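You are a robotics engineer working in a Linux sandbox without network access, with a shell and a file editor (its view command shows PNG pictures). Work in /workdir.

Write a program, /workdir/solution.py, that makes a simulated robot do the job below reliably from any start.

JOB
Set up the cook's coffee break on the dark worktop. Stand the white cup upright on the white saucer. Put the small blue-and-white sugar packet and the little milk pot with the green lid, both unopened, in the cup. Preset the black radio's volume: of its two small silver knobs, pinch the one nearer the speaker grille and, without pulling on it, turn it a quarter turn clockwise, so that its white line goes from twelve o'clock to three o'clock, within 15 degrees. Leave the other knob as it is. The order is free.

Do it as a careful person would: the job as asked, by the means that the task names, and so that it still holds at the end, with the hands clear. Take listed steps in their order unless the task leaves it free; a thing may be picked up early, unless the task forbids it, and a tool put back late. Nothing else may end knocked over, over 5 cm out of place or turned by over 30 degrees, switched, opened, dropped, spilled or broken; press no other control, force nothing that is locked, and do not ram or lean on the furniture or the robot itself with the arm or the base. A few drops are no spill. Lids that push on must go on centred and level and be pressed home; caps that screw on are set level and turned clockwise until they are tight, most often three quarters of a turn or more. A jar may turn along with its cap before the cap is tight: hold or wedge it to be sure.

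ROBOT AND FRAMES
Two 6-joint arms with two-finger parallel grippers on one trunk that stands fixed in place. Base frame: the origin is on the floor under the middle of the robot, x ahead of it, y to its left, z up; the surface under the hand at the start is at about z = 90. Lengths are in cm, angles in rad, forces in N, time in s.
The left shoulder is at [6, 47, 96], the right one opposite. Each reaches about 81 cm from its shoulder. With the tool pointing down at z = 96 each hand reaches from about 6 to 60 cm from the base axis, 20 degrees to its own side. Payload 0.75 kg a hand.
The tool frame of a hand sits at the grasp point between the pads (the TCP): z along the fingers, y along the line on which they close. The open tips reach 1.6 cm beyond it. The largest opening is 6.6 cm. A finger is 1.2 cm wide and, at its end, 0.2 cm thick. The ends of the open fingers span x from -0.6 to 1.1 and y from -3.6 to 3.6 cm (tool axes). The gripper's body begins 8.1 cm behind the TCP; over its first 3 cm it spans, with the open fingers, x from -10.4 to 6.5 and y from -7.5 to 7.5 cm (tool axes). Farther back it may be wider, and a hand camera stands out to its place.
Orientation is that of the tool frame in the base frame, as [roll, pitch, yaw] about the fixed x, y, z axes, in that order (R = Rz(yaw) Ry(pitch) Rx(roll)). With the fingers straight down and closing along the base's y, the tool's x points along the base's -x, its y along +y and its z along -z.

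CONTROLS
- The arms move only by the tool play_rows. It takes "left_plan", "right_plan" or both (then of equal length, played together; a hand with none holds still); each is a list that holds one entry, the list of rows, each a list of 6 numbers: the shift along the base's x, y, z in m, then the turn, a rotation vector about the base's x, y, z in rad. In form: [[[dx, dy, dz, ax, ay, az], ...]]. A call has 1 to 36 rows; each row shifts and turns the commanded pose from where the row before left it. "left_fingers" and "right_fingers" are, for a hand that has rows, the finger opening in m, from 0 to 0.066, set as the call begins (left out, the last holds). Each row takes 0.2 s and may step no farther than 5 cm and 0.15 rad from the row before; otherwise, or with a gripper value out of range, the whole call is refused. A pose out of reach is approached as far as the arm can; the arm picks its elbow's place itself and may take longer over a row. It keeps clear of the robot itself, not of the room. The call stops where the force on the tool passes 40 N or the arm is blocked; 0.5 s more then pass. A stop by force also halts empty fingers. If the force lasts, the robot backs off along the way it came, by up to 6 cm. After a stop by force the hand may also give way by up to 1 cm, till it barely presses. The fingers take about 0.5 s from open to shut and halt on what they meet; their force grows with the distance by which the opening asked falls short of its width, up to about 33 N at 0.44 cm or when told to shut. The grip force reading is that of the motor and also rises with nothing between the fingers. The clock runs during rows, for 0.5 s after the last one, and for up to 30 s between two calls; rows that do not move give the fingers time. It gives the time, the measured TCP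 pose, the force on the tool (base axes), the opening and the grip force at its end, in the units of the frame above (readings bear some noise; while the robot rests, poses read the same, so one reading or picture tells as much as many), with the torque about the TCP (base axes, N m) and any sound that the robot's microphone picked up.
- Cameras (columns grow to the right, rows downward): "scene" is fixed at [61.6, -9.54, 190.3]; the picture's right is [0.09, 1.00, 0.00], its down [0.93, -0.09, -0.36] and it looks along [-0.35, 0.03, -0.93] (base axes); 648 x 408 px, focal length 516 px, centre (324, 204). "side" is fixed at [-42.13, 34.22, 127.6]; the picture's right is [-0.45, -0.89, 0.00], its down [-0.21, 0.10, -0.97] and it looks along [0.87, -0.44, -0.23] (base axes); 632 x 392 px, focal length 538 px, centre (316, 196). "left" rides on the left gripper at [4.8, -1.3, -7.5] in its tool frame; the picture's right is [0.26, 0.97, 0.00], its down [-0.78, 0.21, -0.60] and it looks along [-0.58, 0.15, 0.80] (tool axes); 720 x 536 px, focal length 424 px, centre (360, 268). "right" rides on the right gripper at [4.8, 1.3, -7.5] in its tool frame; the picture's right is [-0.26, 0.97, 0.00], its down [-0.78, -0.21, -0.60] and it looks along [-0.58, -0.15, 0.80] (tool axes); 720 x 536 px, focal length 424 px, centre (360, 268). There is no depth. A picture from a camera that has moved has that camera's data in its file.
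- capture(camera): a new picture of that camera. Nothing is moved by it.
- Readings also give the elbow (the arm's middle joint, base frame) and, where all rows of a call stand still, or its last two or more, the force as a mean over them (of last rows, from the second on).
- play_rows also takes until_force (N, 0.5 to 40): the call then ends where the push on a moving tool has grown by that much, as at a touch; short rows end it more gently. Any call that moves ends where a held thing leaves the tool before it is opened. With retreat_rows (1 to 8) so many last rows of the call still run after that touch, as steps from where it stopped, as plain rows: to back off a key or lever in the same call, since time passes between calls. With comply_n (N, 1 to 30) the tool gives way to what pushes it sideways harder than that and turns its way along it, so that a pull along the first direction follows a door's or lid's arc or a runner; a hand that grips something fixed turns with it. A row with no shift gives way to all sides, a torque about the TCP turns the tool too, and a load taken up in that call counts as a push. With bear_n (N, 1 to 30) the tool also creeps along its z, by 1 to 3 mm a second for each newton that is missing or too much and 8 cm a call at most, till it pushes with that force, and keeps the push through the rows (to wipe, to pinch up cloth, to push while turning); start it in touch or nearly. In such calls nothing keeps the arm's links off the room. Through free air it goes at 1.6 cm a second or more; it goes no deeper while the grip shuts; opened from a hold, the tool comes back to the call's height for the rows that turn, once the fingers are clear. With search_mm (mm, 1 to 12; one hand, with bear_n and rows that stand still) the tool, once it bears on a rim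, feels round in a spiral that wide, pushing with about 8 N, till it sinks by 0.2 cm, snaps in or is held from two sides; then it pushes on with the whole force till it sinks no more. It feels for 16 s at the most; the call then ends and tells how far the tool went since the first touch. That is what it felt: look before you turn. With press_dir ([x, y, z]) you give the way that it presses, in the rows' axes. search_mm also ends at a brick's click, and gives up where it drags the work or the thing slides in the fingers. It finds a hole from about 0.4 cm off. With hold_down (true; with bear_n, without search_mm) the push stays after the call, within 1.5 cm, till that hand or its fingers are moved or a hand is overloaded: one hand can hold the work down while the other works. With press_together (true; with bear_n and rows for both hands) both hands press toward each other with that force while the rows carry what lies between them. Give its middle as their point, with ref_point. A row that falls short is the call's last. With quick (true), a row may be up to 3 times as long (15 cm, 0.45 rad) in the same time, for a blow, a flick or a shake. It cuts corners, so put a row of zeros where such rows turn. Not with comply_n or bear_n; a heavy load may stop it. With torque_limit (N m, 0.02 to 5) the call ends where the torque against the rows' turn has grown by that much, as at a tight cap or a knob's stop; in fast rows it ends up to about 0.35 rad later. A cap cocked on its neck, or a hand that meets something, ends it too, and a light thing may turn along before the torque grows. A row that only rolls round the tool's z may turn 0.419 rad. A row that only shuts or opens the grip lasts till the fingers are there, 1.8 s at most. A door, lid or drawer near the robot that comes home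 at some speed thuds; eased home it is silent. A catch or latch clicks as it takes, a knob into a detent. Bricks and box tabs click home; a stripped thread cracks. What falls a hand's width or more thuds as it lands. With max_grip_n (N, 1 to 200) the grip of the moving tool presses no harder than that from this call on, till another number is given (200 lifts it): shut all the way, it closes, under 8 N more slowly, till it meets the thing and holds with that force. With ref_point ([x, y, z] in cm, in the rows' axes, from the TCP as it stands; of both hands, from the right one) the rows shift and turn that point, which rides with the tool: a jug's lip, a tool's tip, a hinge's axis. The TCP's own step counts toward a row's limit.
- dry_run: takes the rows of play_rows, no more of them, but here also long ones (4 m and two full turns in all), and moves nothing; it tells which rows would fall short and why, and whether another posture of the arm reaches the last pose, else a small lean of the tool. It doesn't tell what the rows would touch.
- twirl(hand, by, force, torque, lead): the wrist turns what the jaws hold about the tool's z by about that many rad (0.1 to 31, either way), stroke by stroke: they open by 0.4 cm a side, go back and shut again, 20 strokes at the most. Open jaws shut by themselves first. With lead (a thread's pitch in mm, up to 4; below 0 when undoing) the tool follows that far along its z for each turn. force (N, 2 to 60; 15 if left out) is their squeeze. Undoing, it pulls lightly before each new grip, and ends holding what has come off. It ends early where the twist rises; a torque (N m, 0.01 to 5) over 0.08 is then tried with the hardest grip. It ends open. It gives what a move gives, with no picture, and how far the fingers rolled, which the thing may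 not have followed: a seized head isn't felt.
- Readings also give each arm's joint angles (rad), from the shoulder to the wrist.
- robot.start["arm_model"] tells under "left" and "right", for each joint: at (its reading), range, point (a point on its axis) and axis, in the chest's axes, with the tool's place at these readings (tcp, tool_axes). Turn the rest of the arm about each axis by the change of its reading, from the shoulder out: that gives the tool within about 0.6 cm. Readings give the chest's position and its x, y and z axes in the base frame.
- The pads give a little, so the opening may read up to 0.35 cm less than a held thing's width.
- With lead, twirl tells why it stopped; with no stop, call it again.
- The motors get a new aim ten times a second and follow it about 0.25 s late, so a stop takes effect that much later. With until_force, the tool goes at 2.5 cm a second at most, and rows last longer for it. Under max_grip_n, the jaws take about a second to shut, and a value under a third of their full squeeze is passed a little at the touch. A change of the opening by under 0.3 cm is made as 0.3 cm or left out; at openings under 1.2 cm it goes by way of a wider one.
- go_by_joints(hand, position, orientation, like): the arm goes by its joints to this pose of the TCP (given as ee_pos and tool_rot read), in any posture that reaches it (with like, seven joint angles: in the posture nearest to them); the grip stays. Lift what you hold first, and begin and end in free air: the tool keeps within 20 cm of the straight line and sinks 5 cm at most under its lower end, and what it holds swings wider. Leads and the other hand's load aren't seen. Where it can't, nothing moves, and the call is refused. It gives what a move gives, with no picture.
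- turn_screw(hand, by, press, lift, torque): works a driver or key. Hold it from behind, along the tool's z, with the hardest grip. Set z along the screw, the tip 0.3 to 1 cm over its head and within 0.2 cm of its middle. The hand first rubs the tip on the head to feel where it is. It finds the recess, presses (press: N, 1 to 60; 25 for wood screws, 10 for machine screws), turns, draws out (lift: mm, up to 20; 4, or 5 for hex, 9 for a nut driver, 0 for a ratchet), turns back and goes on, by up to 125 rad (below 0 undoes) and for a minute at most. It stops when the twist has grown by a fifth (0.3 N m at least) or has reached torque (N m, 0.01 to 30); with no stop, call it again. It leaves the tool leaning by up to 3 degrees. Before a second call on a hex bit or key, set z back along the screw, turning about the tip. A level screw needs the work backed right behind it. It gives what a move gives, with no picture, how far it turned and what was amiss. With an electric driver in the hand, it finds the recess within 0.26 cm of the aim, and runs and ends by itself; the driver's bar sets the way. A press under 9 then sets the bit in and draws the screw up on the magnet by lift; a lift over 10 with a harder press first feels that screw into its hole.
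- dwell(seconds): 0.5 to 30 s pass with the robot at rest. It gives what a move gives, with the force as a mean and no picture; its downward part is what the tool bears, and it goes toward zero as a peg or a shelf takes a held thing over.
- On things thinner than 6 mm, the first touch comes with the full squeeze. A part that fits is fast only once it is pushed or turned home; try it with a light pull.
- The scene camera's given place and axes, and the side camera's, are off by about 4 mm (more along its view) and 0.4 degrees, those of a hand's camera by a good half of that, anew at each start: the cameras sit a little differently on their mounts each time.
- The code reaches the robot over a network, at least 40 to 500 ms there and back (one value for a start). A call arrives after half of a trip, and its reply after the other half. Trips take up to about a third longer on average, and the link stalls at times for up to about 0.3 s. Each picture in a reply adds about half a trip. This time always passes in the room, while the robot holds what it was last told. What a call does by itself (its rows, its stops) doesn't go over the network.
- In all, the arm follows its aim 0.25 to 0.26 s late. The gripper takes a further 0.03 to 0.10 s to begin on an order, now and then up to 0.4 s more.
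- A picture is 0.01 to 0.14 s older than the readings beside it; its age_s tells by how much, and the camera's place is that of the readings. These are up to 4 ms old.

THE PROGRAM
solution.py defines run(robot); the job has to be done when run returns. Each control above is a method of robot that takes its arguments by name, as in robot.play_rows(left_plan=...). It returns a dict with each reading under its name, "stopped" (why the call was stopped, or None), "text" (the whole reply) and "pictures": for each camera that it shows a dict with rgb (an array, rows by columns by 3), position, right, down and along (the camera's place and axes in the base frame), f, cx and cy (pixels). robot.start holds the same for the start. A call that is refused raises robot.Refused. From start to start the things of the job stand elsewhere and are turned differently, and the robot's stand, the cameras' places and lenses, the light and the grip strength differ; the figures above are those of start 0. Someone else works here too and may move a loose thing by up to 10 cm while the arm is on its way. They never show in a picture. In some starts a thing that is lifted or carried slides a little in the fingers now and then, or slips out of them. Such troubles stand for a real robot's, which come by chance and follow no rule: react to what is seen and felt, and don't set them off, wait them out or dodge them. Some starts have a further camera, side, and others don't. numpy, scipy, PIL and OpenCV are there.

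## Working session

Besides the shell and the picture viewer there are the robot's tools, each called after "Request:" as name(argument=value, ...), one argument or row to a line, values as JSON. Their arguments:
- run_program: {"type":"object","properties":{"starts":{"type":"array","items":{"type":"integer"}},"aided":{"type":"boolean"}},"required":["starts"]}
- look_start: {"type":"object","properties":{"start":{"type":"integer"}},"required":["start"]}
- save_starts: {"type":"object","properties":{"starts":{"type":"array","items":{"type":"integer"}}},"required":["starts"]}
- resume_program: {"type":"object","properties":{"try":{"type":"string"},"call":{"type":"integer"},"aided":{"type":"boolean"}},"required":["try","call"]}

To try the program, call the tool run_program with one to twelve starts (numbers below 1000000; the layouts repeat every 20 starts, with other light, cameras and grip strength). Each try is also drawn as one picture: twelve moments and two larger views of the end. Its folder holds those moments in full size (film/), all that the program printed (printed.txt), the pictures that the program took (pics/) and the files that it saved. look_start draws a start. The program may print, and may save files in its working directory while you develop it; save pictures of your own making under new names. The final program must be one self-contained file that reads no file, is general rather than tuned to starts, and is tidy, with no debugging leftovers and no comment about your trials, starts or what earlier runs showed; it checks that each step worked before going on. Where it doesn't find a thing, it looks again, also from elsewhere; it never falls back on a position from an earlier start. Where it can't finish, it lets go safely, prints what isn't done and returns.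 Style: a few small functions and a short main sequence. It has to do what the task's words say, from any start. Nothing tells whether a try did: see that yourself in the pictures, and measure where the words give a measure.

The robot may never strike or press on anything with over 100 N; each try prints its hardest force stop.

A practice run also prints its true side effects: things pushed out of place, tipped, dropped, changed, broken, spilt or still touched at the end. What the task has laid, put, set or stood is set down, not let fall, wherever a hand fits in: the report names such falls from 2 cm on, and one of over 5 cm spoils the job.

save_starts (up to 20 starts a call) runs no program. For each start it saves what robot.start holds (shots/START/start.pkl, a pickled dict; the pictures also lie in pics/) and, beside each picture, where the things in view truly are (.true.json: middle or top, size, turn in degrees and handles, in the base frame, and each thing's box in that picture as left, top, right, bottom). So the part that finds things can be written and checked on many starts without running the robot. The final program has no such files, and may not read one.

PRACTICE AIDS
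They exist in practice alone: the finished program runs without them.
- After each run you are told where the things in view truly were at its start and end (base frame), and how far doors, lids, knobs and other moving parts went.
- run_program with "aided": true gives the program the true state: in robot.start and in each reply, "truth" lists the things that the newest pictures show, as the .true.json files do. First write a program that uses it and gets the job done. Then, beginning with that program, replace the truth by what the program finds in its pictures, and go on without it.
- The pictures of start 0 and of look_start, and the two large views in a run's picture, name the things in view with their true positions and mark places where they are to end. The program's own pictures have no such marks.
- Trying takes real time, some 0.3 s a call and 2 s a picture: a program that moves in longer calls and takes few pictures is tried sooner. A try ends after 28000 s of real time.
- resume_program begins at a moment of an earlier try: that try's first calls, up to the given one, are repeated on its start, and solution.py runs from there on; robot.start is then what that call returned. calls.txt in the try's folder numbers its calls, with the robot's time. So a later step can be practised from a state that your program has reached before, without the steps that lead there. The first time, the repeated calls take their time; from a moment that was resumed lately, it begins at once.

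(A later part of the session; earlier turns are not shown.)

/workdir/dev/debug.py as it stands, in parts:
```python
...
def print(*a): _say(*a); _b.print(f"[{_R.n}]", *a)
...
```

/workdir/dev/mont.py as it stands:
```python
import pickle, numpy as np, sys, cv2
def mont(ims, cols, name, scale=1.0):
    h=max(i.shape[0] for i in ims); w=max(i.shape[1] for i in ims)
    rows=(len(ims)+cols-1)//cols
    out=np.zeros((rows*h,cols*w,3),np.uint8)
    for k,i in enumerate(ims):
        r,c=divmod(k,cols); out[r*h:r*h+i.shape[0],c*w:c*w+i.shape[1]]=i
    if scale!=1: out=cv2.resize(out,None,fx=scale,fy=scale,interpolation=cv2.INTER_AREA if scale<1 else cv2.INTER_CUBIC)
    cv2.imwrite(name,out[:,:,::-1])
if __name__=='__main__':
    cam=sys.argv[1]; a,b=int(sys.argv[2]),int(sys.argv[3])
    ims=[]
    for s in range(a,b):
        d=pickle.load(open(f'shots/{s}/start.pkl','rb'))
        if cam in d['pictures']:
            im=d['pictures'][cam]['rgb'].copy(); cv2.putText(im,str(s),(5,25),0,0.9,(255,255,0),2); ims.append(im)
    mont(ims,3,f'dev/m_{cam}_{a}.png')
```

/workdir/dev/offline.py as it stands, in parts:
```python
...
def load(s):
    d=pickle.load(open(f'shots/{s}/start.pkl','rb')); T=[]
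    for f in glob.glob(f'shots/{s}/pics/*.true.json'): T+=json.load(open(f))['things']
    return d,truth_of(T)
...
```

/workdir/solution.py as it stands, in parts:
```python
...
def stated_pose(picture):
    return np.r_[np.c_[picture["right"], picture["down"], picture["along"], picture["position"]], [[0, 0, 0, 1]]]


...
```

View /workdir/dev/a.png

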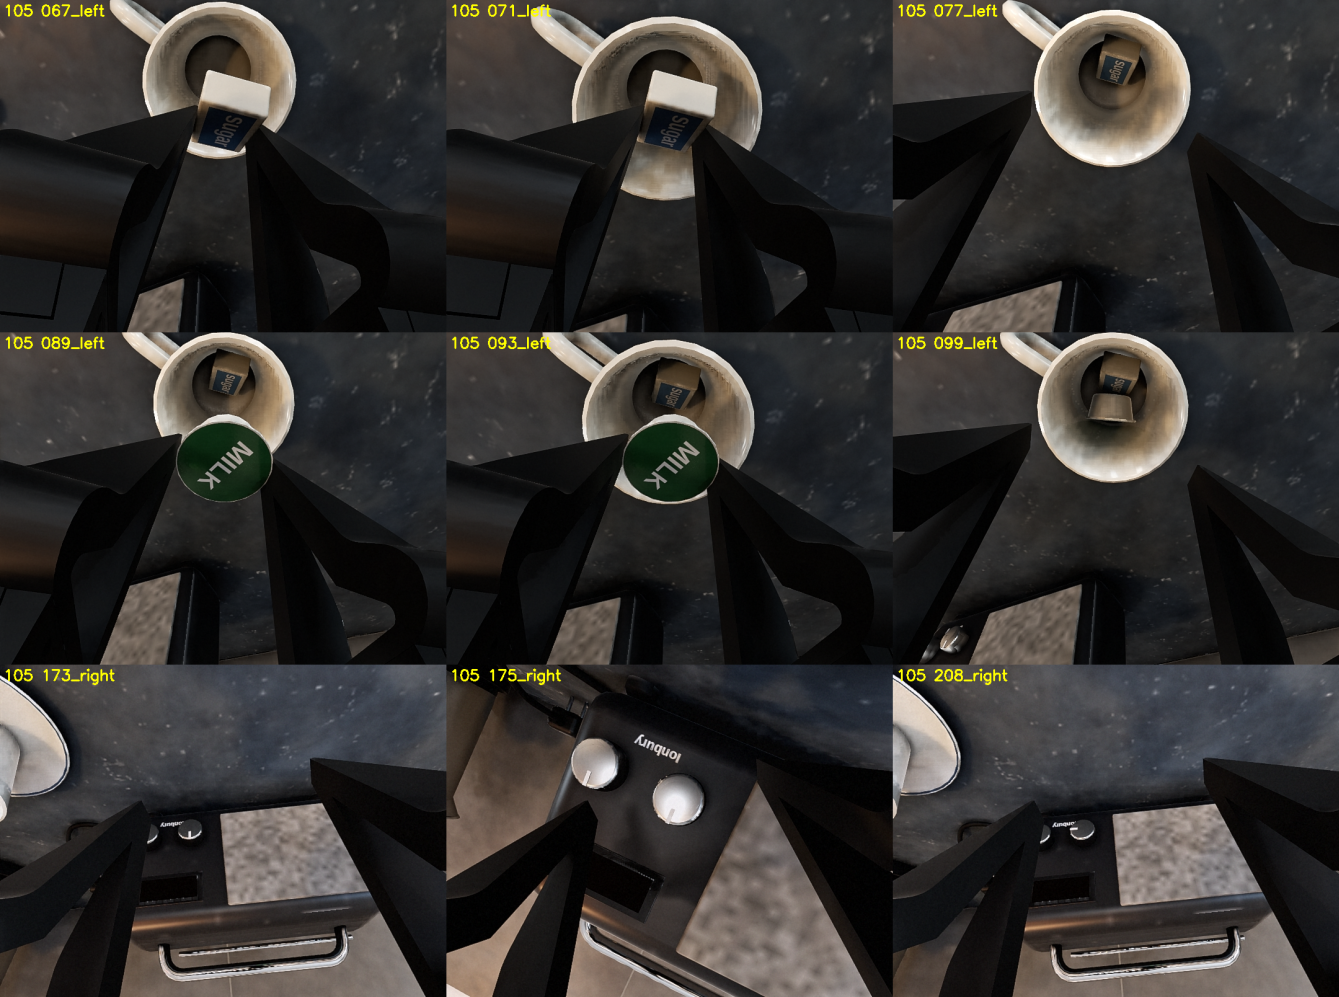

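Request:
run_program(
  starts=[110,111,112,113,114,115,116,117,118,119],
  aided=false,
)

```text
start 110: the program ran to its end; ended at 438 s after 169 calls; force stops 0; side effects: none; picture: runs/022_start110/film.png
truly, at the start (base frame, cm): coffee cup middle [30.2, 23.7, 93.3], turned -175.0 degrees; saucer by the waffle iron middle [34.2, -6.7, 90.9], turned -58.0 degrees; sugar cube pack middle [31.2, 10.5, 90.6], turned -145.0 degrees; milk portion middle [47.1, 24.2, 90.8], turned 71.0 degrees; radio volume knob middle [54.1, 9.8, 95.6], turned to 0.0 degrees (shut 0.0, open 270.0); radio middle [59.2, 15.0, 99.6], turned -90.0 degrees; far cupboard left drawer middle [46.0, 34.5, 76.4], slid to 0.0 (shut 0.0, open 39.0); kettle switch middle [57.9, -26.0, 93.8], turned to 0.0 degrees (shut 0.0, open 14.0); radio tuning knob middle [54.1, 5.1, 95.6], turned to 0.0 degrees (shut 0.0, open 270.0); kettle lid middle [68.9, -27.3, 111.5], turned to -0.0 degrees (shut 0.0, open 82.0)
truly, at the end (base frame, cm): coffee cup middle [32.8, -6.5, 94.1], turned 173.0 degrees; saucer by the waffle iron middle [34.2, -6.7, 90.9], turned -58.0 degrees; sugar cube pack middle [34.3, -7.0, 92.0], turned -54.0 degrees; milk portion middle [34.6, -7.0, 93.4], turned -168.0 degrees; radio volume knob middle [54.1, 9.8, 95.6], turned to 90.4 degrees (shut 0.0, open 270.0); kettle switch middle [57.9, -26.0, 93.8], turned to 0.0 degrees (shut 0.0, open 14.0); far cupboard left drawer middle [46.0, 34.5, 76.4], slid to 0.0 (shut 0.0, open 39.0)
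truly, parts that move: radio volume knob turns from 0 (shut) to 270 (open) degrees: 0 at the start, 0 to 91 on the way, 90.4 at the end; far cupboard left drawer slides from 0 (shut) to 390 (open) mm: 0 at the start, 0 to 0 on the way, 0 at the end; kettle switch turns from 0 (shut) to 14 (open) degrees: 0 at the start, 0 to 0 on the way, 0 at the end; radio tuning knob turns from 0 (shut) to 270 (open) degrees: 0 at the start, 0 to 0 on the way, 0 at the end; kettle lid turns from 0 (shut) to 82 (open) degrees: -0 at the start, -0 to -0 on the way, -0 at the end; far cupboard right drawer slides from 0 (shut) to 390 (open) mm: 0 at the start, 0 to 0 on the way, 0 at the end
Looking again, since the cup does not show on the middle of the saucer
The coffee break is set up.

start 111: the program ran to its end; ended at 270 s after 114 calls; force stops 0; side effects: none; picture: runs/022_start111/film.png
truly, at the start (base frame, cm): coffee cup middle [40.1, 1.5, 93.3], turned 63.0 degrees; saucer by the waffle iron middle [34.0, -30.2, 90.9], turned 46.0 degrees; sugar cube pack middle [40.5, -9.3, 90.6], turned -138.0 degrees; milk portion middle [50.1, -8.0, 90.8], turned 32.0 degrees; radio volume knob middle [54.1, -10.2, 95.6], turned to 0.0 degrees (shut 0.0, open 270.0); radio tuning knob middle [54.1, -14.9, 95.6], turned to 0.0 degrees (shut 0.0, open 270.0); radio middle [59.2, -5.0, 99.6], turned -90.0 degrees; radio cord middle [61.3, -22.4, 91.3]; kettle switch middle [57.9, -46.0, 93.8], turned to 0.0 degrees (shut 0.0, open 14.0)
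truly, at the end (base frame, cm): coffee cup middle [34.7, -28.8, 94.1], turned 60.0 degrees; saucer by the waffle iron middle [34.0, -30.2, 90.9], turned 46.0 degrees; sugar cube pack middle [34.1, -30.0, 92.0], turned -130.0 degrees; milk portion middle [34.0, -29.5, 93.4], turned -105.0 degrees; radio volume knob middle [54.1, -10.2, 95.6], turned to 90.7 degrees (shut 0.0, open 270.0); kettle switch middle [57.9, -46.0, 93.8], turned to 0.0 degrees (shut 0.0, open 14.0); far cupboard right drawer middle [46.0, -44.1, 76.4], slid to 0.0 (shut 0.0, open 39.0); kettle lid middle [68.9, -47.3, 111.5], turned to -0.0 degrees (shut 0.0, open 82.0); kettle middle [67.2, -49.6, 101.4], turned -125.0 degrees
truly, parts that move: radio volume knob turns from 0 (shut) to 270 (open) degrees: 0 at the start, 0 to 90.7 on the way, 90.7 at the end; radio tuning knob turns from 0 (shut) to 270 (open) degrees: 0 at the start, 0 to 0 on the way, 0 at the end; kettle switch turns from 0 (shut) to 14 (open) degrees: 0 at the start, 0 to 0 on the way, 0 at the end; far cupboard right drawer slides from 0 (shut) to 390 (open) mm: 0 at the start, 0 to 0 on the way, 0 at the end; kettle lid turns from 0 (shut) to 82 (open) degrees: -0 at the start, -0 to -0 on the way, -0 at the end; far cupboard left drawer slides from 0 (shut) to 390 (open) mm: 0 at the start, 0 to 0 on the way, 0 at the end
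The coffee break is set up.

start 112: the program ran to its end; ended at 290 s after 130 calls; force stops 0; side effects: none; picture: runs/022_start112/film.png
truly, at the start (base frame, cm): coffee cup middle [43.9, 4.4, 93.3], turned 11.0 degrees; saucer by the waffle iron middle [39.1, -22.4, 90.9], turned -58.0 degrees; sugar cube pack middle [33.0, -6.7, 90.6], turned 31.0 degrees; milk portion middle [42.0, -6.1, 90.8], turned -80.0 degrees; radio volume knob middle [54.1, -10.2, 95.6], turned to 0.0 degrees (shut 0.0, open 270.0); radio tuning knob middle [54.1, -14.9, 95.6], turned to 0.0 degrees (shut 0.0, open 270.0); radio middle [59.2, -5.0, 99.6], turned -90.0 degrees; far cupboard left drawer middle [46.0, 14.5, 76.4], slid to 0.0 (shut 0.0, open 39.0); radio cord middle [61.3, -22.4, 91.3]
truly, at the end (base frame, cm): coffee cup middle [41.2, -22.0, 94.1], turned 6.0 degrees; saucer by the waffle iron middle [39.1, -22.4, 90.9], turned -58.0 degrees; sugar cube pack middle [39.8, -22.5, 92.0], turned 44.0 degrees; milk portion middle [39.9, -21.5, 93.4], turned -91.0 degrees; radio volume knob middle [54.1, -10.2, 95.6], turned to 90.6 degrees (shut 0.0, open 270.0); kettle switch middle [57.9, -46.0, 93.8], turned to 0.0 degrees (shut 0.0, open 14.0); kettle lid middle [68.9, -47.4, 111.5], turned to -0.0 degrees (shut 0.0, open 82.0); kettle middle [67.2, -49.6, 101.4], turned -125.0 degrees
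truly, parts that move: radio volume knob turns from 0 (shut) to 270 (open) degrees: 0 at the start, 0 to 90.6 on the way, 90.6 at the end; radio tuning knob turns from 0 (shut) to 270 (open) degrees: 0 at the start, 0 to 0 on the way, 0 at the end; far cupboard left drawer slides from 0 (shut) to 390 (open) mm: 0 at the start, 0 to 0 on the way, 0 at the end; kettle switch turns from 0 (shut) to 14 (open) degrees: 0 at the start, 0 to 0 on the way, 0 at the end; far cupboard right drawer slides from 0 (shut) to 390 (open) mm: 0 at the start, 0 to 0 on the way, 0 at the end; kettle lid turns from 0 (shut) to 82 (open) degrees: -0 at the start, -0 to -0 on the way, -0 at the end
The coffee break is set up.

start 113: the program ran to its end; ended at 455 s after 168 calls; force stops 0; side effects: none; picture: runs/022_start113/film.png
truly, at the start (base frame, cm): coffee cup middle [41.0, 25.7, 93.3], turned -6.0 degrees; saucer by the waffle iron middle [35.8, -14.1, 90.9], turned 119.0 degrees; sugar cube pack middle [30.7, 12.7, 90.6], turned 23.0 degrees; milk portion middle [39.8, 10.9, 90.8], turned -129.0 degrees; radio volume knob middle [54.1, 9.8, 95.6], turned to 0.0 degrees (shut 0.0, open 270.0); radio middle [59.2, 15.0, 99.6], turned -90.0 degrees; radio tuning knob middle [54.1, 5.1, 95.6], turned to 0.0 degrees (shut 0.0, open 270.0); kettle switch middle [57.9, -26.0, 93.8], turned to 0.0 degrees (shut 0.0, open 14.0); kettle lid middle [68.9, -27.3, 111.5], turned to -0.0 degrees (shut 0.0, open 82.0); kettle middle [67.2, -29.6, 101.4], turned -125.0 degrees
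truly, at the end (base frame, cm): coffee cup middle [37.7, -14.4, 94.1], turned -13.0 degrees; saucer by the waffle iron middle [35.8, -14.1, 90.9], turned 119.0 degrees; sugar cube pack middle [35.9, -13.8, 92.0], turned -32.0 degrees; milk portion middle [35.9, -13.4, 93.4], turned -136.0 degrees; radio volume knob middle [54.1, 9.8, 95.6], turned to 90.3 degrees (shut 0.0, open 270.0); kettle switch middle [57.9, -26.0, 93.8], turned to 0.0 degrees (shut 0.0, open 14.0)
truly, parts that move: radio volume knob turns from 0 (shut) to 270 (open) degrees: 0 at the start, 0 to 90.4 on the way, 90.3 at the end; radio tuning knob turns from 0 (shut) to 270 (open) degrees: 0 at the start, 0 to 0 on the way, 0 at the end; kettle switch turns from 0 (shut) to 14 (open) degrees: 0 at the start, 0 to 0 on the way, 0 at the end; kettle lid turns from 0 (shut) to 82 (open) degrees: -0 at the start, -0 to -0 on the way, -0 at the end; far cupboard left drawer slides from 0 (shut) to 390 (open) mm: 0 at the start, 0 to 0 on the way, 0 at the end; far cupboard right drawer slides from 0 (shut) to 390 (open) mm: 0 at the start, 0 to 0 on the way, 0 at the end
Looking again, since the milk is not where it was
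The coffee break is set up.

start 114: the program ran to its end; ended at 453 s after 161 calls; force stops 0; side effects: none; picture: runs/022_start114/film.png
truly, at the start (base frame, cm): coffee cup middle [40.3, 12.8, 93.3], turned -3.0 degrees; saucer by the waffle iron middle [41.9, -21.2, 90.9], turned 139.0 degrees; sugar cube pack middle [32.8, 3.9, 90.6], turned -127.0 degrees; milk portion middle [49.9, 9.2, 90.8], turned 98.0 degrees; radio volume knob middle [54.1, -0.2, 95.6], turned to 0.0 degrees (shut 0.0, open 270.0); radio tuning knob middle [54.1, -4.9, 95.6], turned to 0.0 degrees (shut 0.0, open 270.0); radio middle [59.2, 5.0, 99.6], turned -90.0 degrees; radio cord middle [61.3, -12.4, 91.3]
truly, at the end (base frame, cm): coffee cup middle [43.6, -21.2, 94.1], turned 3.0 degrees; saucer by the waffle iron middle [41.9, -21.2, 90.9], turned 139.0 degrees; sugar cube pack middle [41.9, -21.1, 92.0], turned -49.0 degrees; milk portion middle [42.1, -22.0, 93.4], turned -141.0 degrees; radio volume knob middle [54.0, -0.2, 95.6], turned to 89.4 degrees (shut 0.0, open 270.0); kettle switch middle [57.9, -36.0, 93.8], turned to 0.0 degrees (shut 0.0, open 14.0); kettle lid middle [68.9, -37.4, 111.5], turned to -0.0 degrees (shut 0.0, open 82.0)
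truly, parts that move: radio volume knob turns from 0 (shut) to 270 (open) degrees: 0 at the start, 0 to 89.4 on the way, 89.4 at the end; radio tuning knob turns from 0 (shut) to 270 (open) degrees: 0 at the start, 0 to 0 on the way, 0 at the end; kettle switch turns from 0 (shut) to 14 (open) degrees: 0 at the start, 0 to 0 on the way, 0 at the end; far cupboard right drawer slides from 0 (shut) to 390 (open) mm: 0 at the start, 0 to 0 on the way, 0 at the end; kettle lid turns from 0 (shut) to 82 (open) degrees: -0 at the start, -0 to -0 on the way, -0 at the end; far cupboard left drawer slides from 0 (shut) to 390 (open) mm: 0 at the start, 0 to 0 on the way, 0 at the end
The coffee break is set up.

start 115: the program ran to its end; ended at 264 s after 114 calls; force stops 0; side effects: none; picture: runs/022_start115/film.png
truly, at the start (base frame, cm): coffee cup middle [38.7, 5.1, 93.3], turned 131.0 degrees; saucer by the waffle iron middle [39.8, -25.6, 90.9], turned 58.0 degrees; sugar cube pack middle [33.1, -6.2, 90.6], turned 34.0 degrees; milk portion middle [46.1, -8.8, 90.8], turned -142.0 degrees; radio volume knob middle [54.1, -10.2, 95.6], turned to 0.0 degrees (shut 0.0, open 270.0); radio tuning knob middle [54.1, -14.9, 95.6], turned to 0.0 degrees (shut 0.0, open 270.0); radio middle [59.2, -5.0, 99.6], turned -90.0 degrees; radio cord middle [61.3, -22.4, 91.3]; far cupboard left drawer middle [46.0, 14.5, 76.4], slid to 0.0 (shut 0.0, open 39.0); kettle switch middle [57.9, -46.0, 93.8], turned to 0.0 degrees (shut 0.0, open 14.0)
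truly, at the end (base frame, cm): coffee cup middle [39.3, -24.1, 94.1], turned 130.0 degrees; saucer by the waffle iron middle [39.8, -25.6, 90.9], turned 58.0 degrees; sugar cube pack middle [40.5, -24.9, 92.0], turned 65.0 degrees; milk portion middle [40.4, -23.9, 94.0], turned 118.0 degrees; radio volume knob middle [54.1, -10.2, 95.6], turned to 90.5 degrees (shut 0.0, open 270.0); kettle switch middle [57.9, -46.0, 93.8], turned to 0.0 degrees (shut 0.0, open 14.0); far cupboard right drawer middle [46.0, -44.1, 76.4], slid to 0.0 (shut 0.0, open 39.0); kettle lid middle [68.9, -47.3, 111.5], turned to -0.0 degrees (shut 0.0, open 82.0); kettle middle [67.2, -49.6, 101.4], turned -125.0 degrees
truly, parts that move: radio volume knob turns from 0 (shut) to 270 (open) degrees: 0 at the start, 0 to 90.5 on the way, 90.5 at the end; radio tuning knob turns from 0 (shut) to 270 (open) degrees: 0 at the start, 0 to 0 on the way, 0 at the end; far cupboard left drawer slides from 0 (shut) to 390 (open) mm: 0 at the start, 0 to 0 on the way, 0 at the end; kettle switch turns from 0 (shut) to 14 (open) degrees: 0 at the start, 0 to 0 on the way, 0 at the end; far cupboard right drawer slides from 0 (shut) to 390 (open) mm: 0 at the start, 0 to 0 on the way, 0 at the end; kettle lid turns from 0 (shut) to 82 (open) degrees: -0 at the start, -0 to -0 on the way, -0 at the end
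The coffee break is set up.

start 116: the program ran to its end; ended at 254 s after 114 calls; force stops 0; side effects: none; picture: runs/022_start116/film.png
truly, at the start (base frame, cm): coffee cup middle [41.3, 1.2, 93.3], turned 58.0 degrees; saucer by the waffle iron middle [38.2, -33.2, 90.9], turned 81.0 degrees; sugar cube pack middle [30.8, -9.0, 90.6], turned -16.0 degrees; milk portion middle [40.3, -13.3, 90.8], turned -163.0 degrees; radio volume knob middle [54.1, -15.2, 95.6], turned to 0.0 degrees (shut 0.0, open 270.0); radio tuning knob middle [54.1, -19.9, 95.6], turned to 0.0 degrees (shut 0.0, open 270.0); radio middle [59.2, -10.0, 99.6], turned -90.0 degrees; radio cord middle [61.3, -27.4, 91.3]; kettle switch middle [57.9, -51.0, 93.8], turned to 0.0 degrees (shut 0.0, open 14.0)
truly, at the end (base frame, cm): coffee cup middle [39.3, -31.9, 94.1], turned 55.0 degrees; saucer by the waffle iron middle [38.2, -33.2, 90.9], turned 81.0 degrees; sugar cube pack middle [38.7, -33.0, 92.0], turned 41.0 degrees; milk portion middle [38.8, -32.5, 93.4], turned -151.0 degrees; radio volume knob middle [54.1, -15.2, 95.6], turned to 90.0 degrees (shut 0.0, open 270.0); kettle switch middle [57.9, -51.0, 93.8], turned to 0.0 degrees (shut 0.0, open 14.0); far cupboard right drawer middle [46.0, -49.1, 76.4], slid to 0.0 (shut 0.0, open 39.0); radio tuning knob middle [54.1, -19.9, 95.6], turned to 0.0 degrees (shut 0.0, open 270.0); kettle lid middle [68.9, -52.3, 111.5], turned to -0.0 degrees (shut 0.0, open 82.0)
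truly, parts that move: radio volume knob turns from 0 (shut) to 270 (open) degrees: 0 at the start, 0 to 90 on the way, 90 at the end; radio tuning knob turns from 0 (shut) to 270 (open) degrees: 0 at the start, 0 to 0 on the way, 0 at the end; kettle switch turns from 0 (shut) to 14 (open) degrees: 0 at the start, 0 to 0 on the way, 0 at the end; far cupboard right drawer slides from 0 (shut) to 390 (open) mm: 0 at the start, 0 to 0 on the way, 0 at the end; kettle lid turns from 0 (shut) to 82 (open) degrees: -0 at the start, -0 to -0 on the way, -0 at the end; far cupboard left drawer slides from 0 (shut) to 390 (open) mm: 0 at the start, 0 to 0 on the way, 0 at the end
The coffee break is set up.

start 117: the program ran to its end; ended at 302 s after 114 calls; force stops 0; side effects: none; picture: runs/022_start117/film.png
truly, at the start (base frame, cm): coffee cup middle [34.8, 3.9, 93.3], turned 64.0 degrees; saucer by the waffle iron middle [36.7, -33.2, 90.9], turned 97.0 degrees; sugar cube pack middle [35.8, -9.3, 90.6], turned -74.0 degrees; milk portion middle [46.6, -8.5, 90.8], turned -99.0 degrees; radio volume knob middle [54.1, -10.2, 95.6], turned to 0.0 degrees (shut 0.0, open 270.0); radio tuning knob middle [54.1, -14.9, 95.6], turned to 0.0 degrees (shut 0.0, open 270.0); radio cord middle [61.3, -22.4, 91.3]; kettle switch middle [57.9, -46.0, 93.8], turned to 0.0 degrees (shut 0.0, open 14.0); radio middle [59.2, -5.0, 99.6], turned -90.0 degrees; radio plug middle [70.0, -27.0, 92.1], turned -89.0 degrees
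truly, at the end (base frame, cm): coffee cup middle [37.4, -31.6, 94.1], turned 69.0 degrees; saucer by the waffle iron middle [36.7, -33.2, 90.9], turned 97.0 degrees; sugar cube pack middle [37.1, -33.0, 92.0], turned -115.0 degrees; milk portion middle [37.2, -32.5, 93.4], turned 143.0 degrees; radio volume knob middle [54.1, -10.2, 95.6], turned to 90.4 degrees (shut 0.0, open 270.0); kettle switch middle [57.9, -46.0, 93.8], turned to 0.0 degrees (shut 0.0, open 14.0); far cupboard right drawer middle [46.0, -44.1, 76.4], slid to 0.0 (shut 0.0, open 39.0); kettle middle [67.2, -49.6, 101.4], turned -125.0 degrees
truly, parts that move: radio volume knob turns from 0 (shut) to 270 (open) degrees: 0 at the start, 0 to 90.4 on the way, 90.4 at the end; radio tuning knob turns from 0 (shut) to 270 (open) degrees: 0 at the start, 0 to 0 on the way, 0 at the end; kettle switch turns from 0 (shut) to 14 (open) degrees: 0 at the start, 0 to 0 on the way, 0 at the end; far cupboard right drawer slides from 0 (shut) to 390 (open) mm: 0 at the start, 0 to 0 on the way, 0 at the end; kettle lid turns from 0 (shut) to 82 (open) degrees: -0 at the start, -0 to -0 on the way, -0 at the end; far cupboard left drawer slides from 0 (shut) to 390 (open) mm: 0 at the start, 0 to 0 on the way, 0 at the end
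The coffee break is set up.

start 118: the program ran to its end; ended at 243 s after 114 calls; force stops 0; side effects: none; picture: runs/022_start118/film.png
truly, at the start (base frame, cm): coffee cup middle [37.3, -3.7, 93.3], turned 150.0 degrees; saucer by the waffle iron middle [39.7, -35.2, 90.9], turned 172.0 degrees; sugar cube pack middle [37.4, -17.8, 90.6], turned 163.0 degrees; milk portion middle [47.2, -17.3, 90.8], turned -28.0 degrees; radio volume knob middle [59.1, -20.2, 95.6], turned to 0.0 degrees (shut 0.0, open 270.0); radio tuning knob middle [59.1, -24.9, 95.6], turned to 0.0 degrees (shut 0.0, open 270.0); radio middle [64.2, -15.0, 99.6], turned -90.0 degrees
truly, at the end (base frame, cm): coffee cup middle [38.0, -34.6, 94.1], turned 153.0 degrees; saucer by the waffle iron middle [39.7, -35.2, 90.9], turned 172.0 degrees; sugar cube pack middle [39.8, -35.1, 92.0], turned -131.0 degrees; milk portion middle [38.9, -34.8, 93.4], turned -18.0 degrees; radio volume knob middle [59.1, -20.2, 95.6], turned to 90.5 degrees (shut 0.0, open 270.0); kettle switch middle [62.9, -56.0, 93.8], turned to 0.0 degrees (shut 0.0, open 14.0); radio tuning knob middle [59.1, -24.9, 95.6], turned to 0.0 degrees (shut 0.0, open 270.0); far cupboard right drawer middle [51.0, -54.1, 76.4], slid to 0.0 (shut 0.0, open 39.0)
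truly, parts that move: radio volume knob turns from 0 (shut) to 270 (open) degrees: 0 at the start, 0 to 90.5 on the way, 90.5 at the end; radio tuning knob turns from 0 (shut) to 270 (open) degrees: 0 at the start, 0 to 0 on the way, 0 at the end; kettle switch turns from 0 (shut) to 14 (open) degrees: 0 at the start, 0 to 0 on the way, 0 at the end; far cupboard right drawer slides from 0 (shut) to 390 (open) mm: 0 at the start, 0 to 0 on the way, 0 at the end; far cupboard left drawer slides from 0 (shut) to 390 (open) mm: 0 at the start, 0 to 0 on the way, 0 at the end
The coffee break is set up.

start 119: the program ran to its end; ended at 432 s after 179 calls; force stops 0; side effects: none; picture: runs/022_start119/film.png
truly, at the start (base frame, cm): coffee cup middle [44.8, 5.2, 93.3], turned 7.0 degrees; saucer by the waffle iron middle [32.5, -27.8, 90.9], turned 47.0 degrees; sugar cube pack middle [36.0, -9.4, 90.6], turned -102.0 degrees; milk portion middle [47.8, -6.5, 90.8], turned 98.0 degrees; radio volume knob middle [54.1, -10.2, 95.6], turned to 0.0 degrees (shut 0.0, open 270.0); radio tuning knob middle [54.1, -14.9, 95.6], turned to 0.0 degrees (shut 0.0, open 270.0); radio middle [59.2, -5.0, 99.6], turned -90.0 degrees; radio cord middle [61.3, -22.4, 91.3]
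truly, at the end (base frame, cm): coffee cup middle [33.8, -27.5, 94.1], turned 13.0 degrees; saucer by the waffle iron middle [32.5, -27.8, 90.9], turned 47.0 degrees; sugar cube pack middle [32.4, -27.7, 92.0], turned -65.0 degrees; milk portion middle [31.7, -27.3, 93.4], turned 104.0 degrees; radio volume knob middle [54.1, -10.2, 95.6], turned to 90.3 degrees (shut 0.0, open 270.0); kettle switch middle [57.9, -46.0, 93.8], turned to 0.0 degrees (shut 0.0, open 14.0); far cupboard right drawer middle [46.0, -44.1, 76.4], slid to 0.0 (shut 0.0, open 39.0); kettle lid middle [68.9, -47.3, 111.5], turned to -0.0 degrees (shut 0.0, open 82.0); kettle middle [67.2, -49.6, 101.4], turned -125.0 degrees
truly, parts that move: radio volume knob turns from 0 (shut) to 270 (open) degrees: 0 at the start, 0 to 90.3 on the way, 90.3 at the end; radio tuning knob turns from 0 (shut) to 270 (open) degrees: 0 at the start, 0 to 0 on the way, 0 at the end; kettle switch turns from 0 (shut) to 14 (open) degrees: 0 at the start, 0 to 0 on the way, 0 at the end; far cupboard right drawer slides from 0 (shut) to 390 (open) mm: 0 at the start, 0 to 0 on the way, 0 at the end; kettle lid turns from 0 (shut) to 82 (open) degrees: -0 at the start, -0 to -0 on the way, -0 at the end; far cupboard left drawer slides from 0 (shut) to 390 (open) mm: 0 at the start, 0 to 0 on the way, 0 at the end
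Looking again, since the cup is not where it was
The coffee break is set up.
```

```bash
cd /workdir; cmp solution.py runs/022_start119/solution.py && echo same; python - <<'EOF'
import sys,glob,json; sys.path.insert(0,'dev')
from mont import *
S={0:(43.2,-10.3),1:(42.2,-19.5),2:(35.9,-39.3),3:(34.6,-6.3),4:(40.4,-5.9),5:(43.2,-26.6),6:(36,-6.9),7:(40.4,-24.3),8:(39,-35.5),9:(38.4,-35.5),10:(34.2,-6.7),11:(34,-30.2),12:(39.1,-22.4),13:(35.8,-14.1),14:(41.9,-21.2),15:(39.8,-25.6),16:(38.2,-33.2),17:(36.7,-33.2),18:(39.7,-35.2),19:(32.5,-27.8)}
C=[(45,-11.3,-46),(43.8,-20.3,-44),(36.5,-38.1,67),(34.6,-5.5,104),(42,-6.2,-3),(42.1,-26.9,-180),(35.3,-6.1,137),(41.1,-22.4,85),(37.3,-35.3,175),(36.3,-36.2,-153),(32.8,-6.5,173),(34.7,-28.8,60),(41.2,-22,6),(37.7,-14.4,-13),(43.6,-21.2,3),(39.3,-24.1,130),(39.3,-31.9,55),(37.4,-31.6,69),(38,-34.6,153),(33.8,-27.5,13)]
print('cup off saucer centre',[round(float(np.hypot(x-1.59*np.cos(np.radians(a))-S[i][0],y-1.59*np.sin(np.radians(a))-S[i][1])),1) for i,(x,y,a) in enumerate(C)])
def crop(run,f,p,half,size=260):
    j=json.load(open(run+'/pics/000_scene.json')); j=j.get('camera',j) if isinstance(j.get('camera',j),dict) else j
    im=cv2.imread(f)[:,:,::-1]; d=np.array(p)-j['position']; q=np.array([d@j['right'],d@j['down']])/(d@j['along'])
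    W=cv2.imread(run+'/pics/000_scene.png').shape[1]; k=im.shape[1]/W
    u=(q*j['f']+[j['cx'],j['cy']])*k; h=half*j['f']/(d@j['along'])*k
    return cv2.resize(cv2.getRectSubPix(np.ascontiguousarray(im),(int(2*h),int(2*h)),tuple(map(float,u))),(size,size),interpolation=cv2.INTER_CUBIC)
try:
    ims=[]
    for s in range(100,120):
        run=glob.glob(f'runs/02[12]_start{s}')[0]; im=crop(run,sorted(glob.glob(run+'/film/*'))[-1],(*S[s%20],93),11); cv2.putText(im,str(s),(5,22),0,0.7,(255,255,0),2); ims.append(im)
    mont(ims,5,'dev/a.png')
except Exception as e: print(repr(e), open(run+'/pics/000_scene.json').read()[:600])
ims=[]
for s in (102,113,119,104,110):
    run=glob.glob(f'runs/02[12]_start{s}')[0]; fs=sorted(glob.glob(run+'/pics/*_scene.png')); print(s,[f[-13:-10] for f in fs])
EOF
```

```text
same
cup off saucer centre [0.7, 0.5, 0.3, 0.8, 0.2, 0.6, 0.5, 0.6, 0.1, 0.7, 0.2, 0.1, 0.6, 0.4, 0.1, 0.6, 0.2, 0.2, 0.3, 0.3]
102 ['000', '006', '041', '119']
113 ['000', '005', '064', '118', '146']
119 ['000', '005', '041', '056', '110', '133', '160']
104 ['000', '005', '092', '111', '131', '135', '142']
110 ['000', '004', '085', '105', '134', '138', '145']
```

View /workdir/dev/a.png

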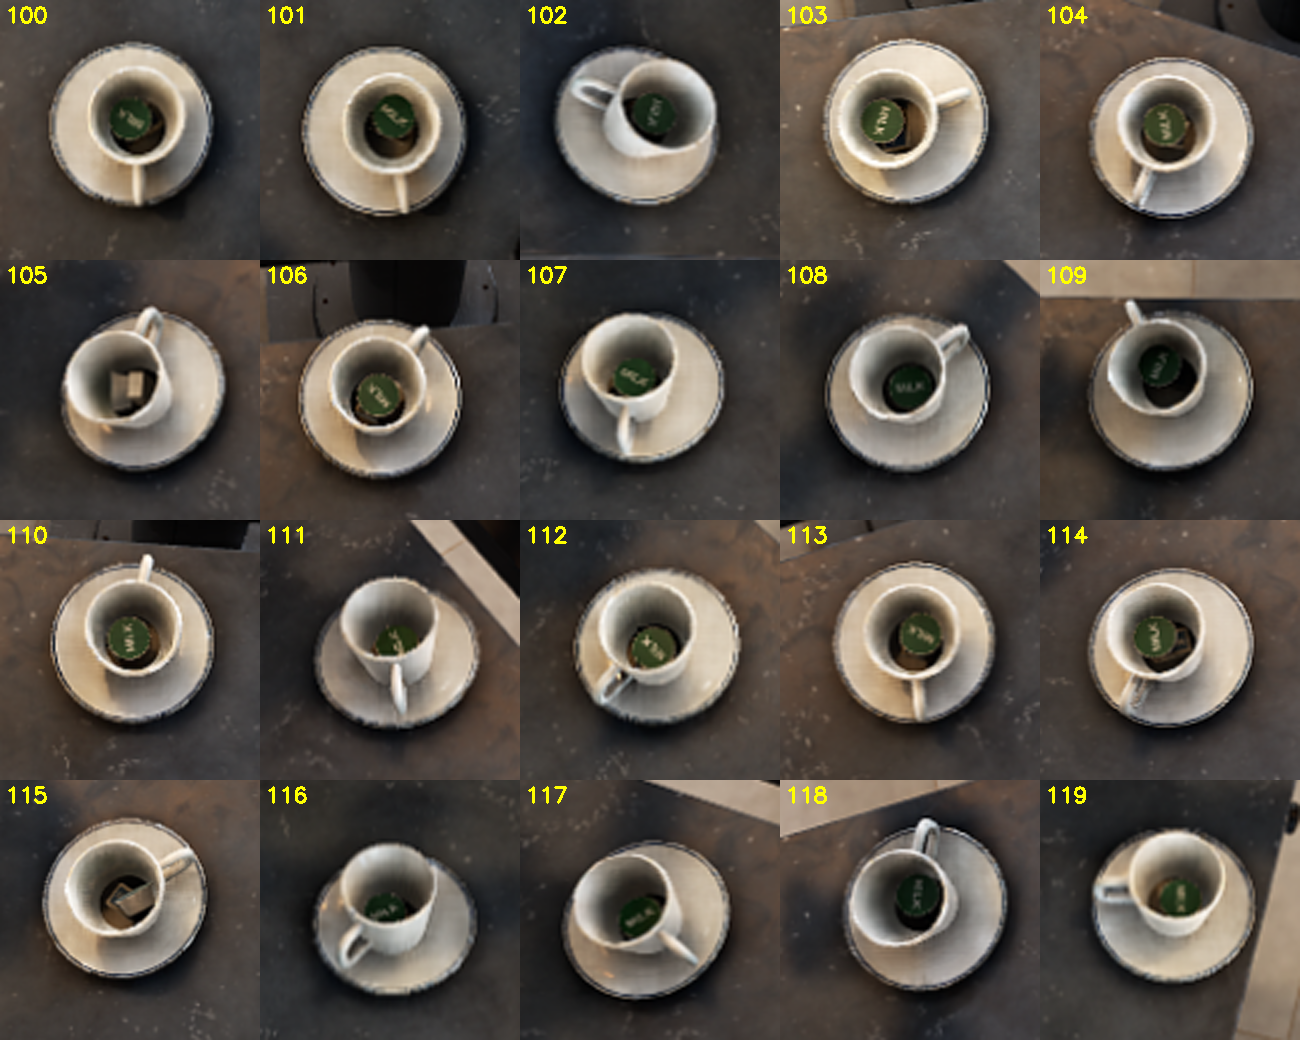

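```bash
cd /workdir; python - <<'EOF'
import sys,glob,json; sys.path.insert(0,'dev')
from mont import *
def crop(f,p,half,size=330):
    j=json.load(open(f[:-3]+'json')); im=cv2.imread(f)[:,:,::-1]; d=np.array(p)-j['position']; q=np.array([d@j['right'],d@j['down']])/(d@j['along'])
    u=q*j['f']+[j['cx'],j['cy']]; h=half*j['f']/(d@j['along'])
    return cv2.resize(cv2.getRectSubPix(np.ascontiguousarray(im),(int(2*h),int(2*h)),tuple(map(float,u))),(size,size),interpolation=cv2.INTER_CUBIC)
ims=[]
for s,ns,p,h in ((102,('006','041'),(38,-14,91),20),(113,('005','064'),(39,16,91),20),(119,('005','056'),(42,3,91),22),(104,('111','142'),(40.4,-5.9,93),11),(110,('105','145'),(34.2,-6.7,93),11)):
    run=glob.glob(f'runs/02[12]_start{s}')[0]
    for n in ns:
        im=crop(f'{run}/pics/{n}_scene.png',p,h); cv2.putText(im,f'{s} {n}',(5,22),0,0.7,(255,255,0),2); ims.append(im)
im=crop(glob.glob('runs/022_start119/pics/041_scene.png')[0],(42,3,91),22); cv2.putText(im,'119 041',(5,22),0,0.7,(255,255,0),2); ims.append(im)
mont(ims,4,'dev/a.png')
EOF
```

```text
(no output)
```

View /workdir/dev/a.png

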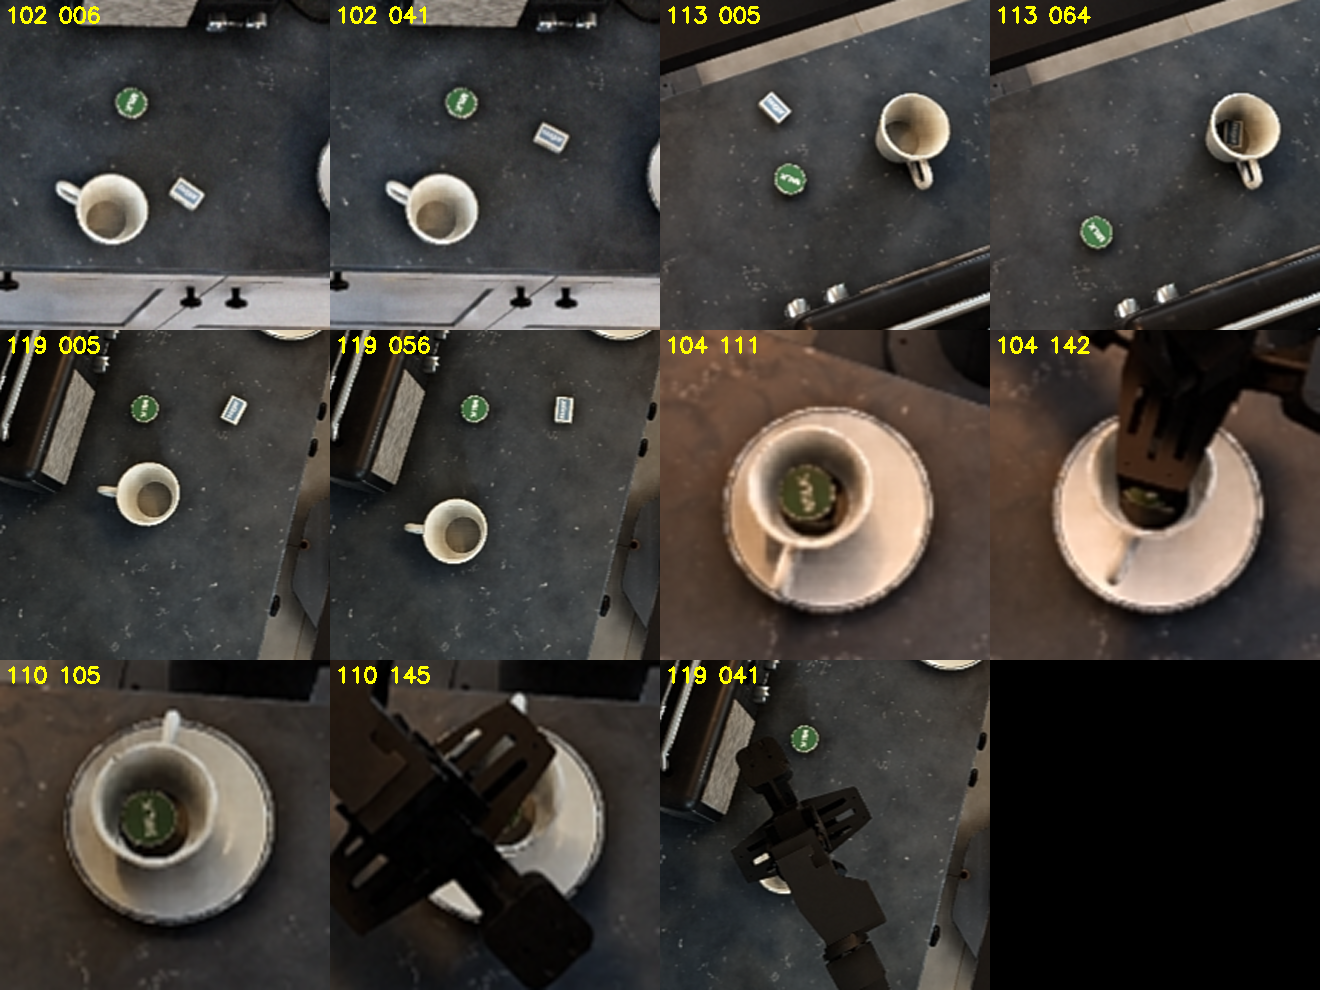

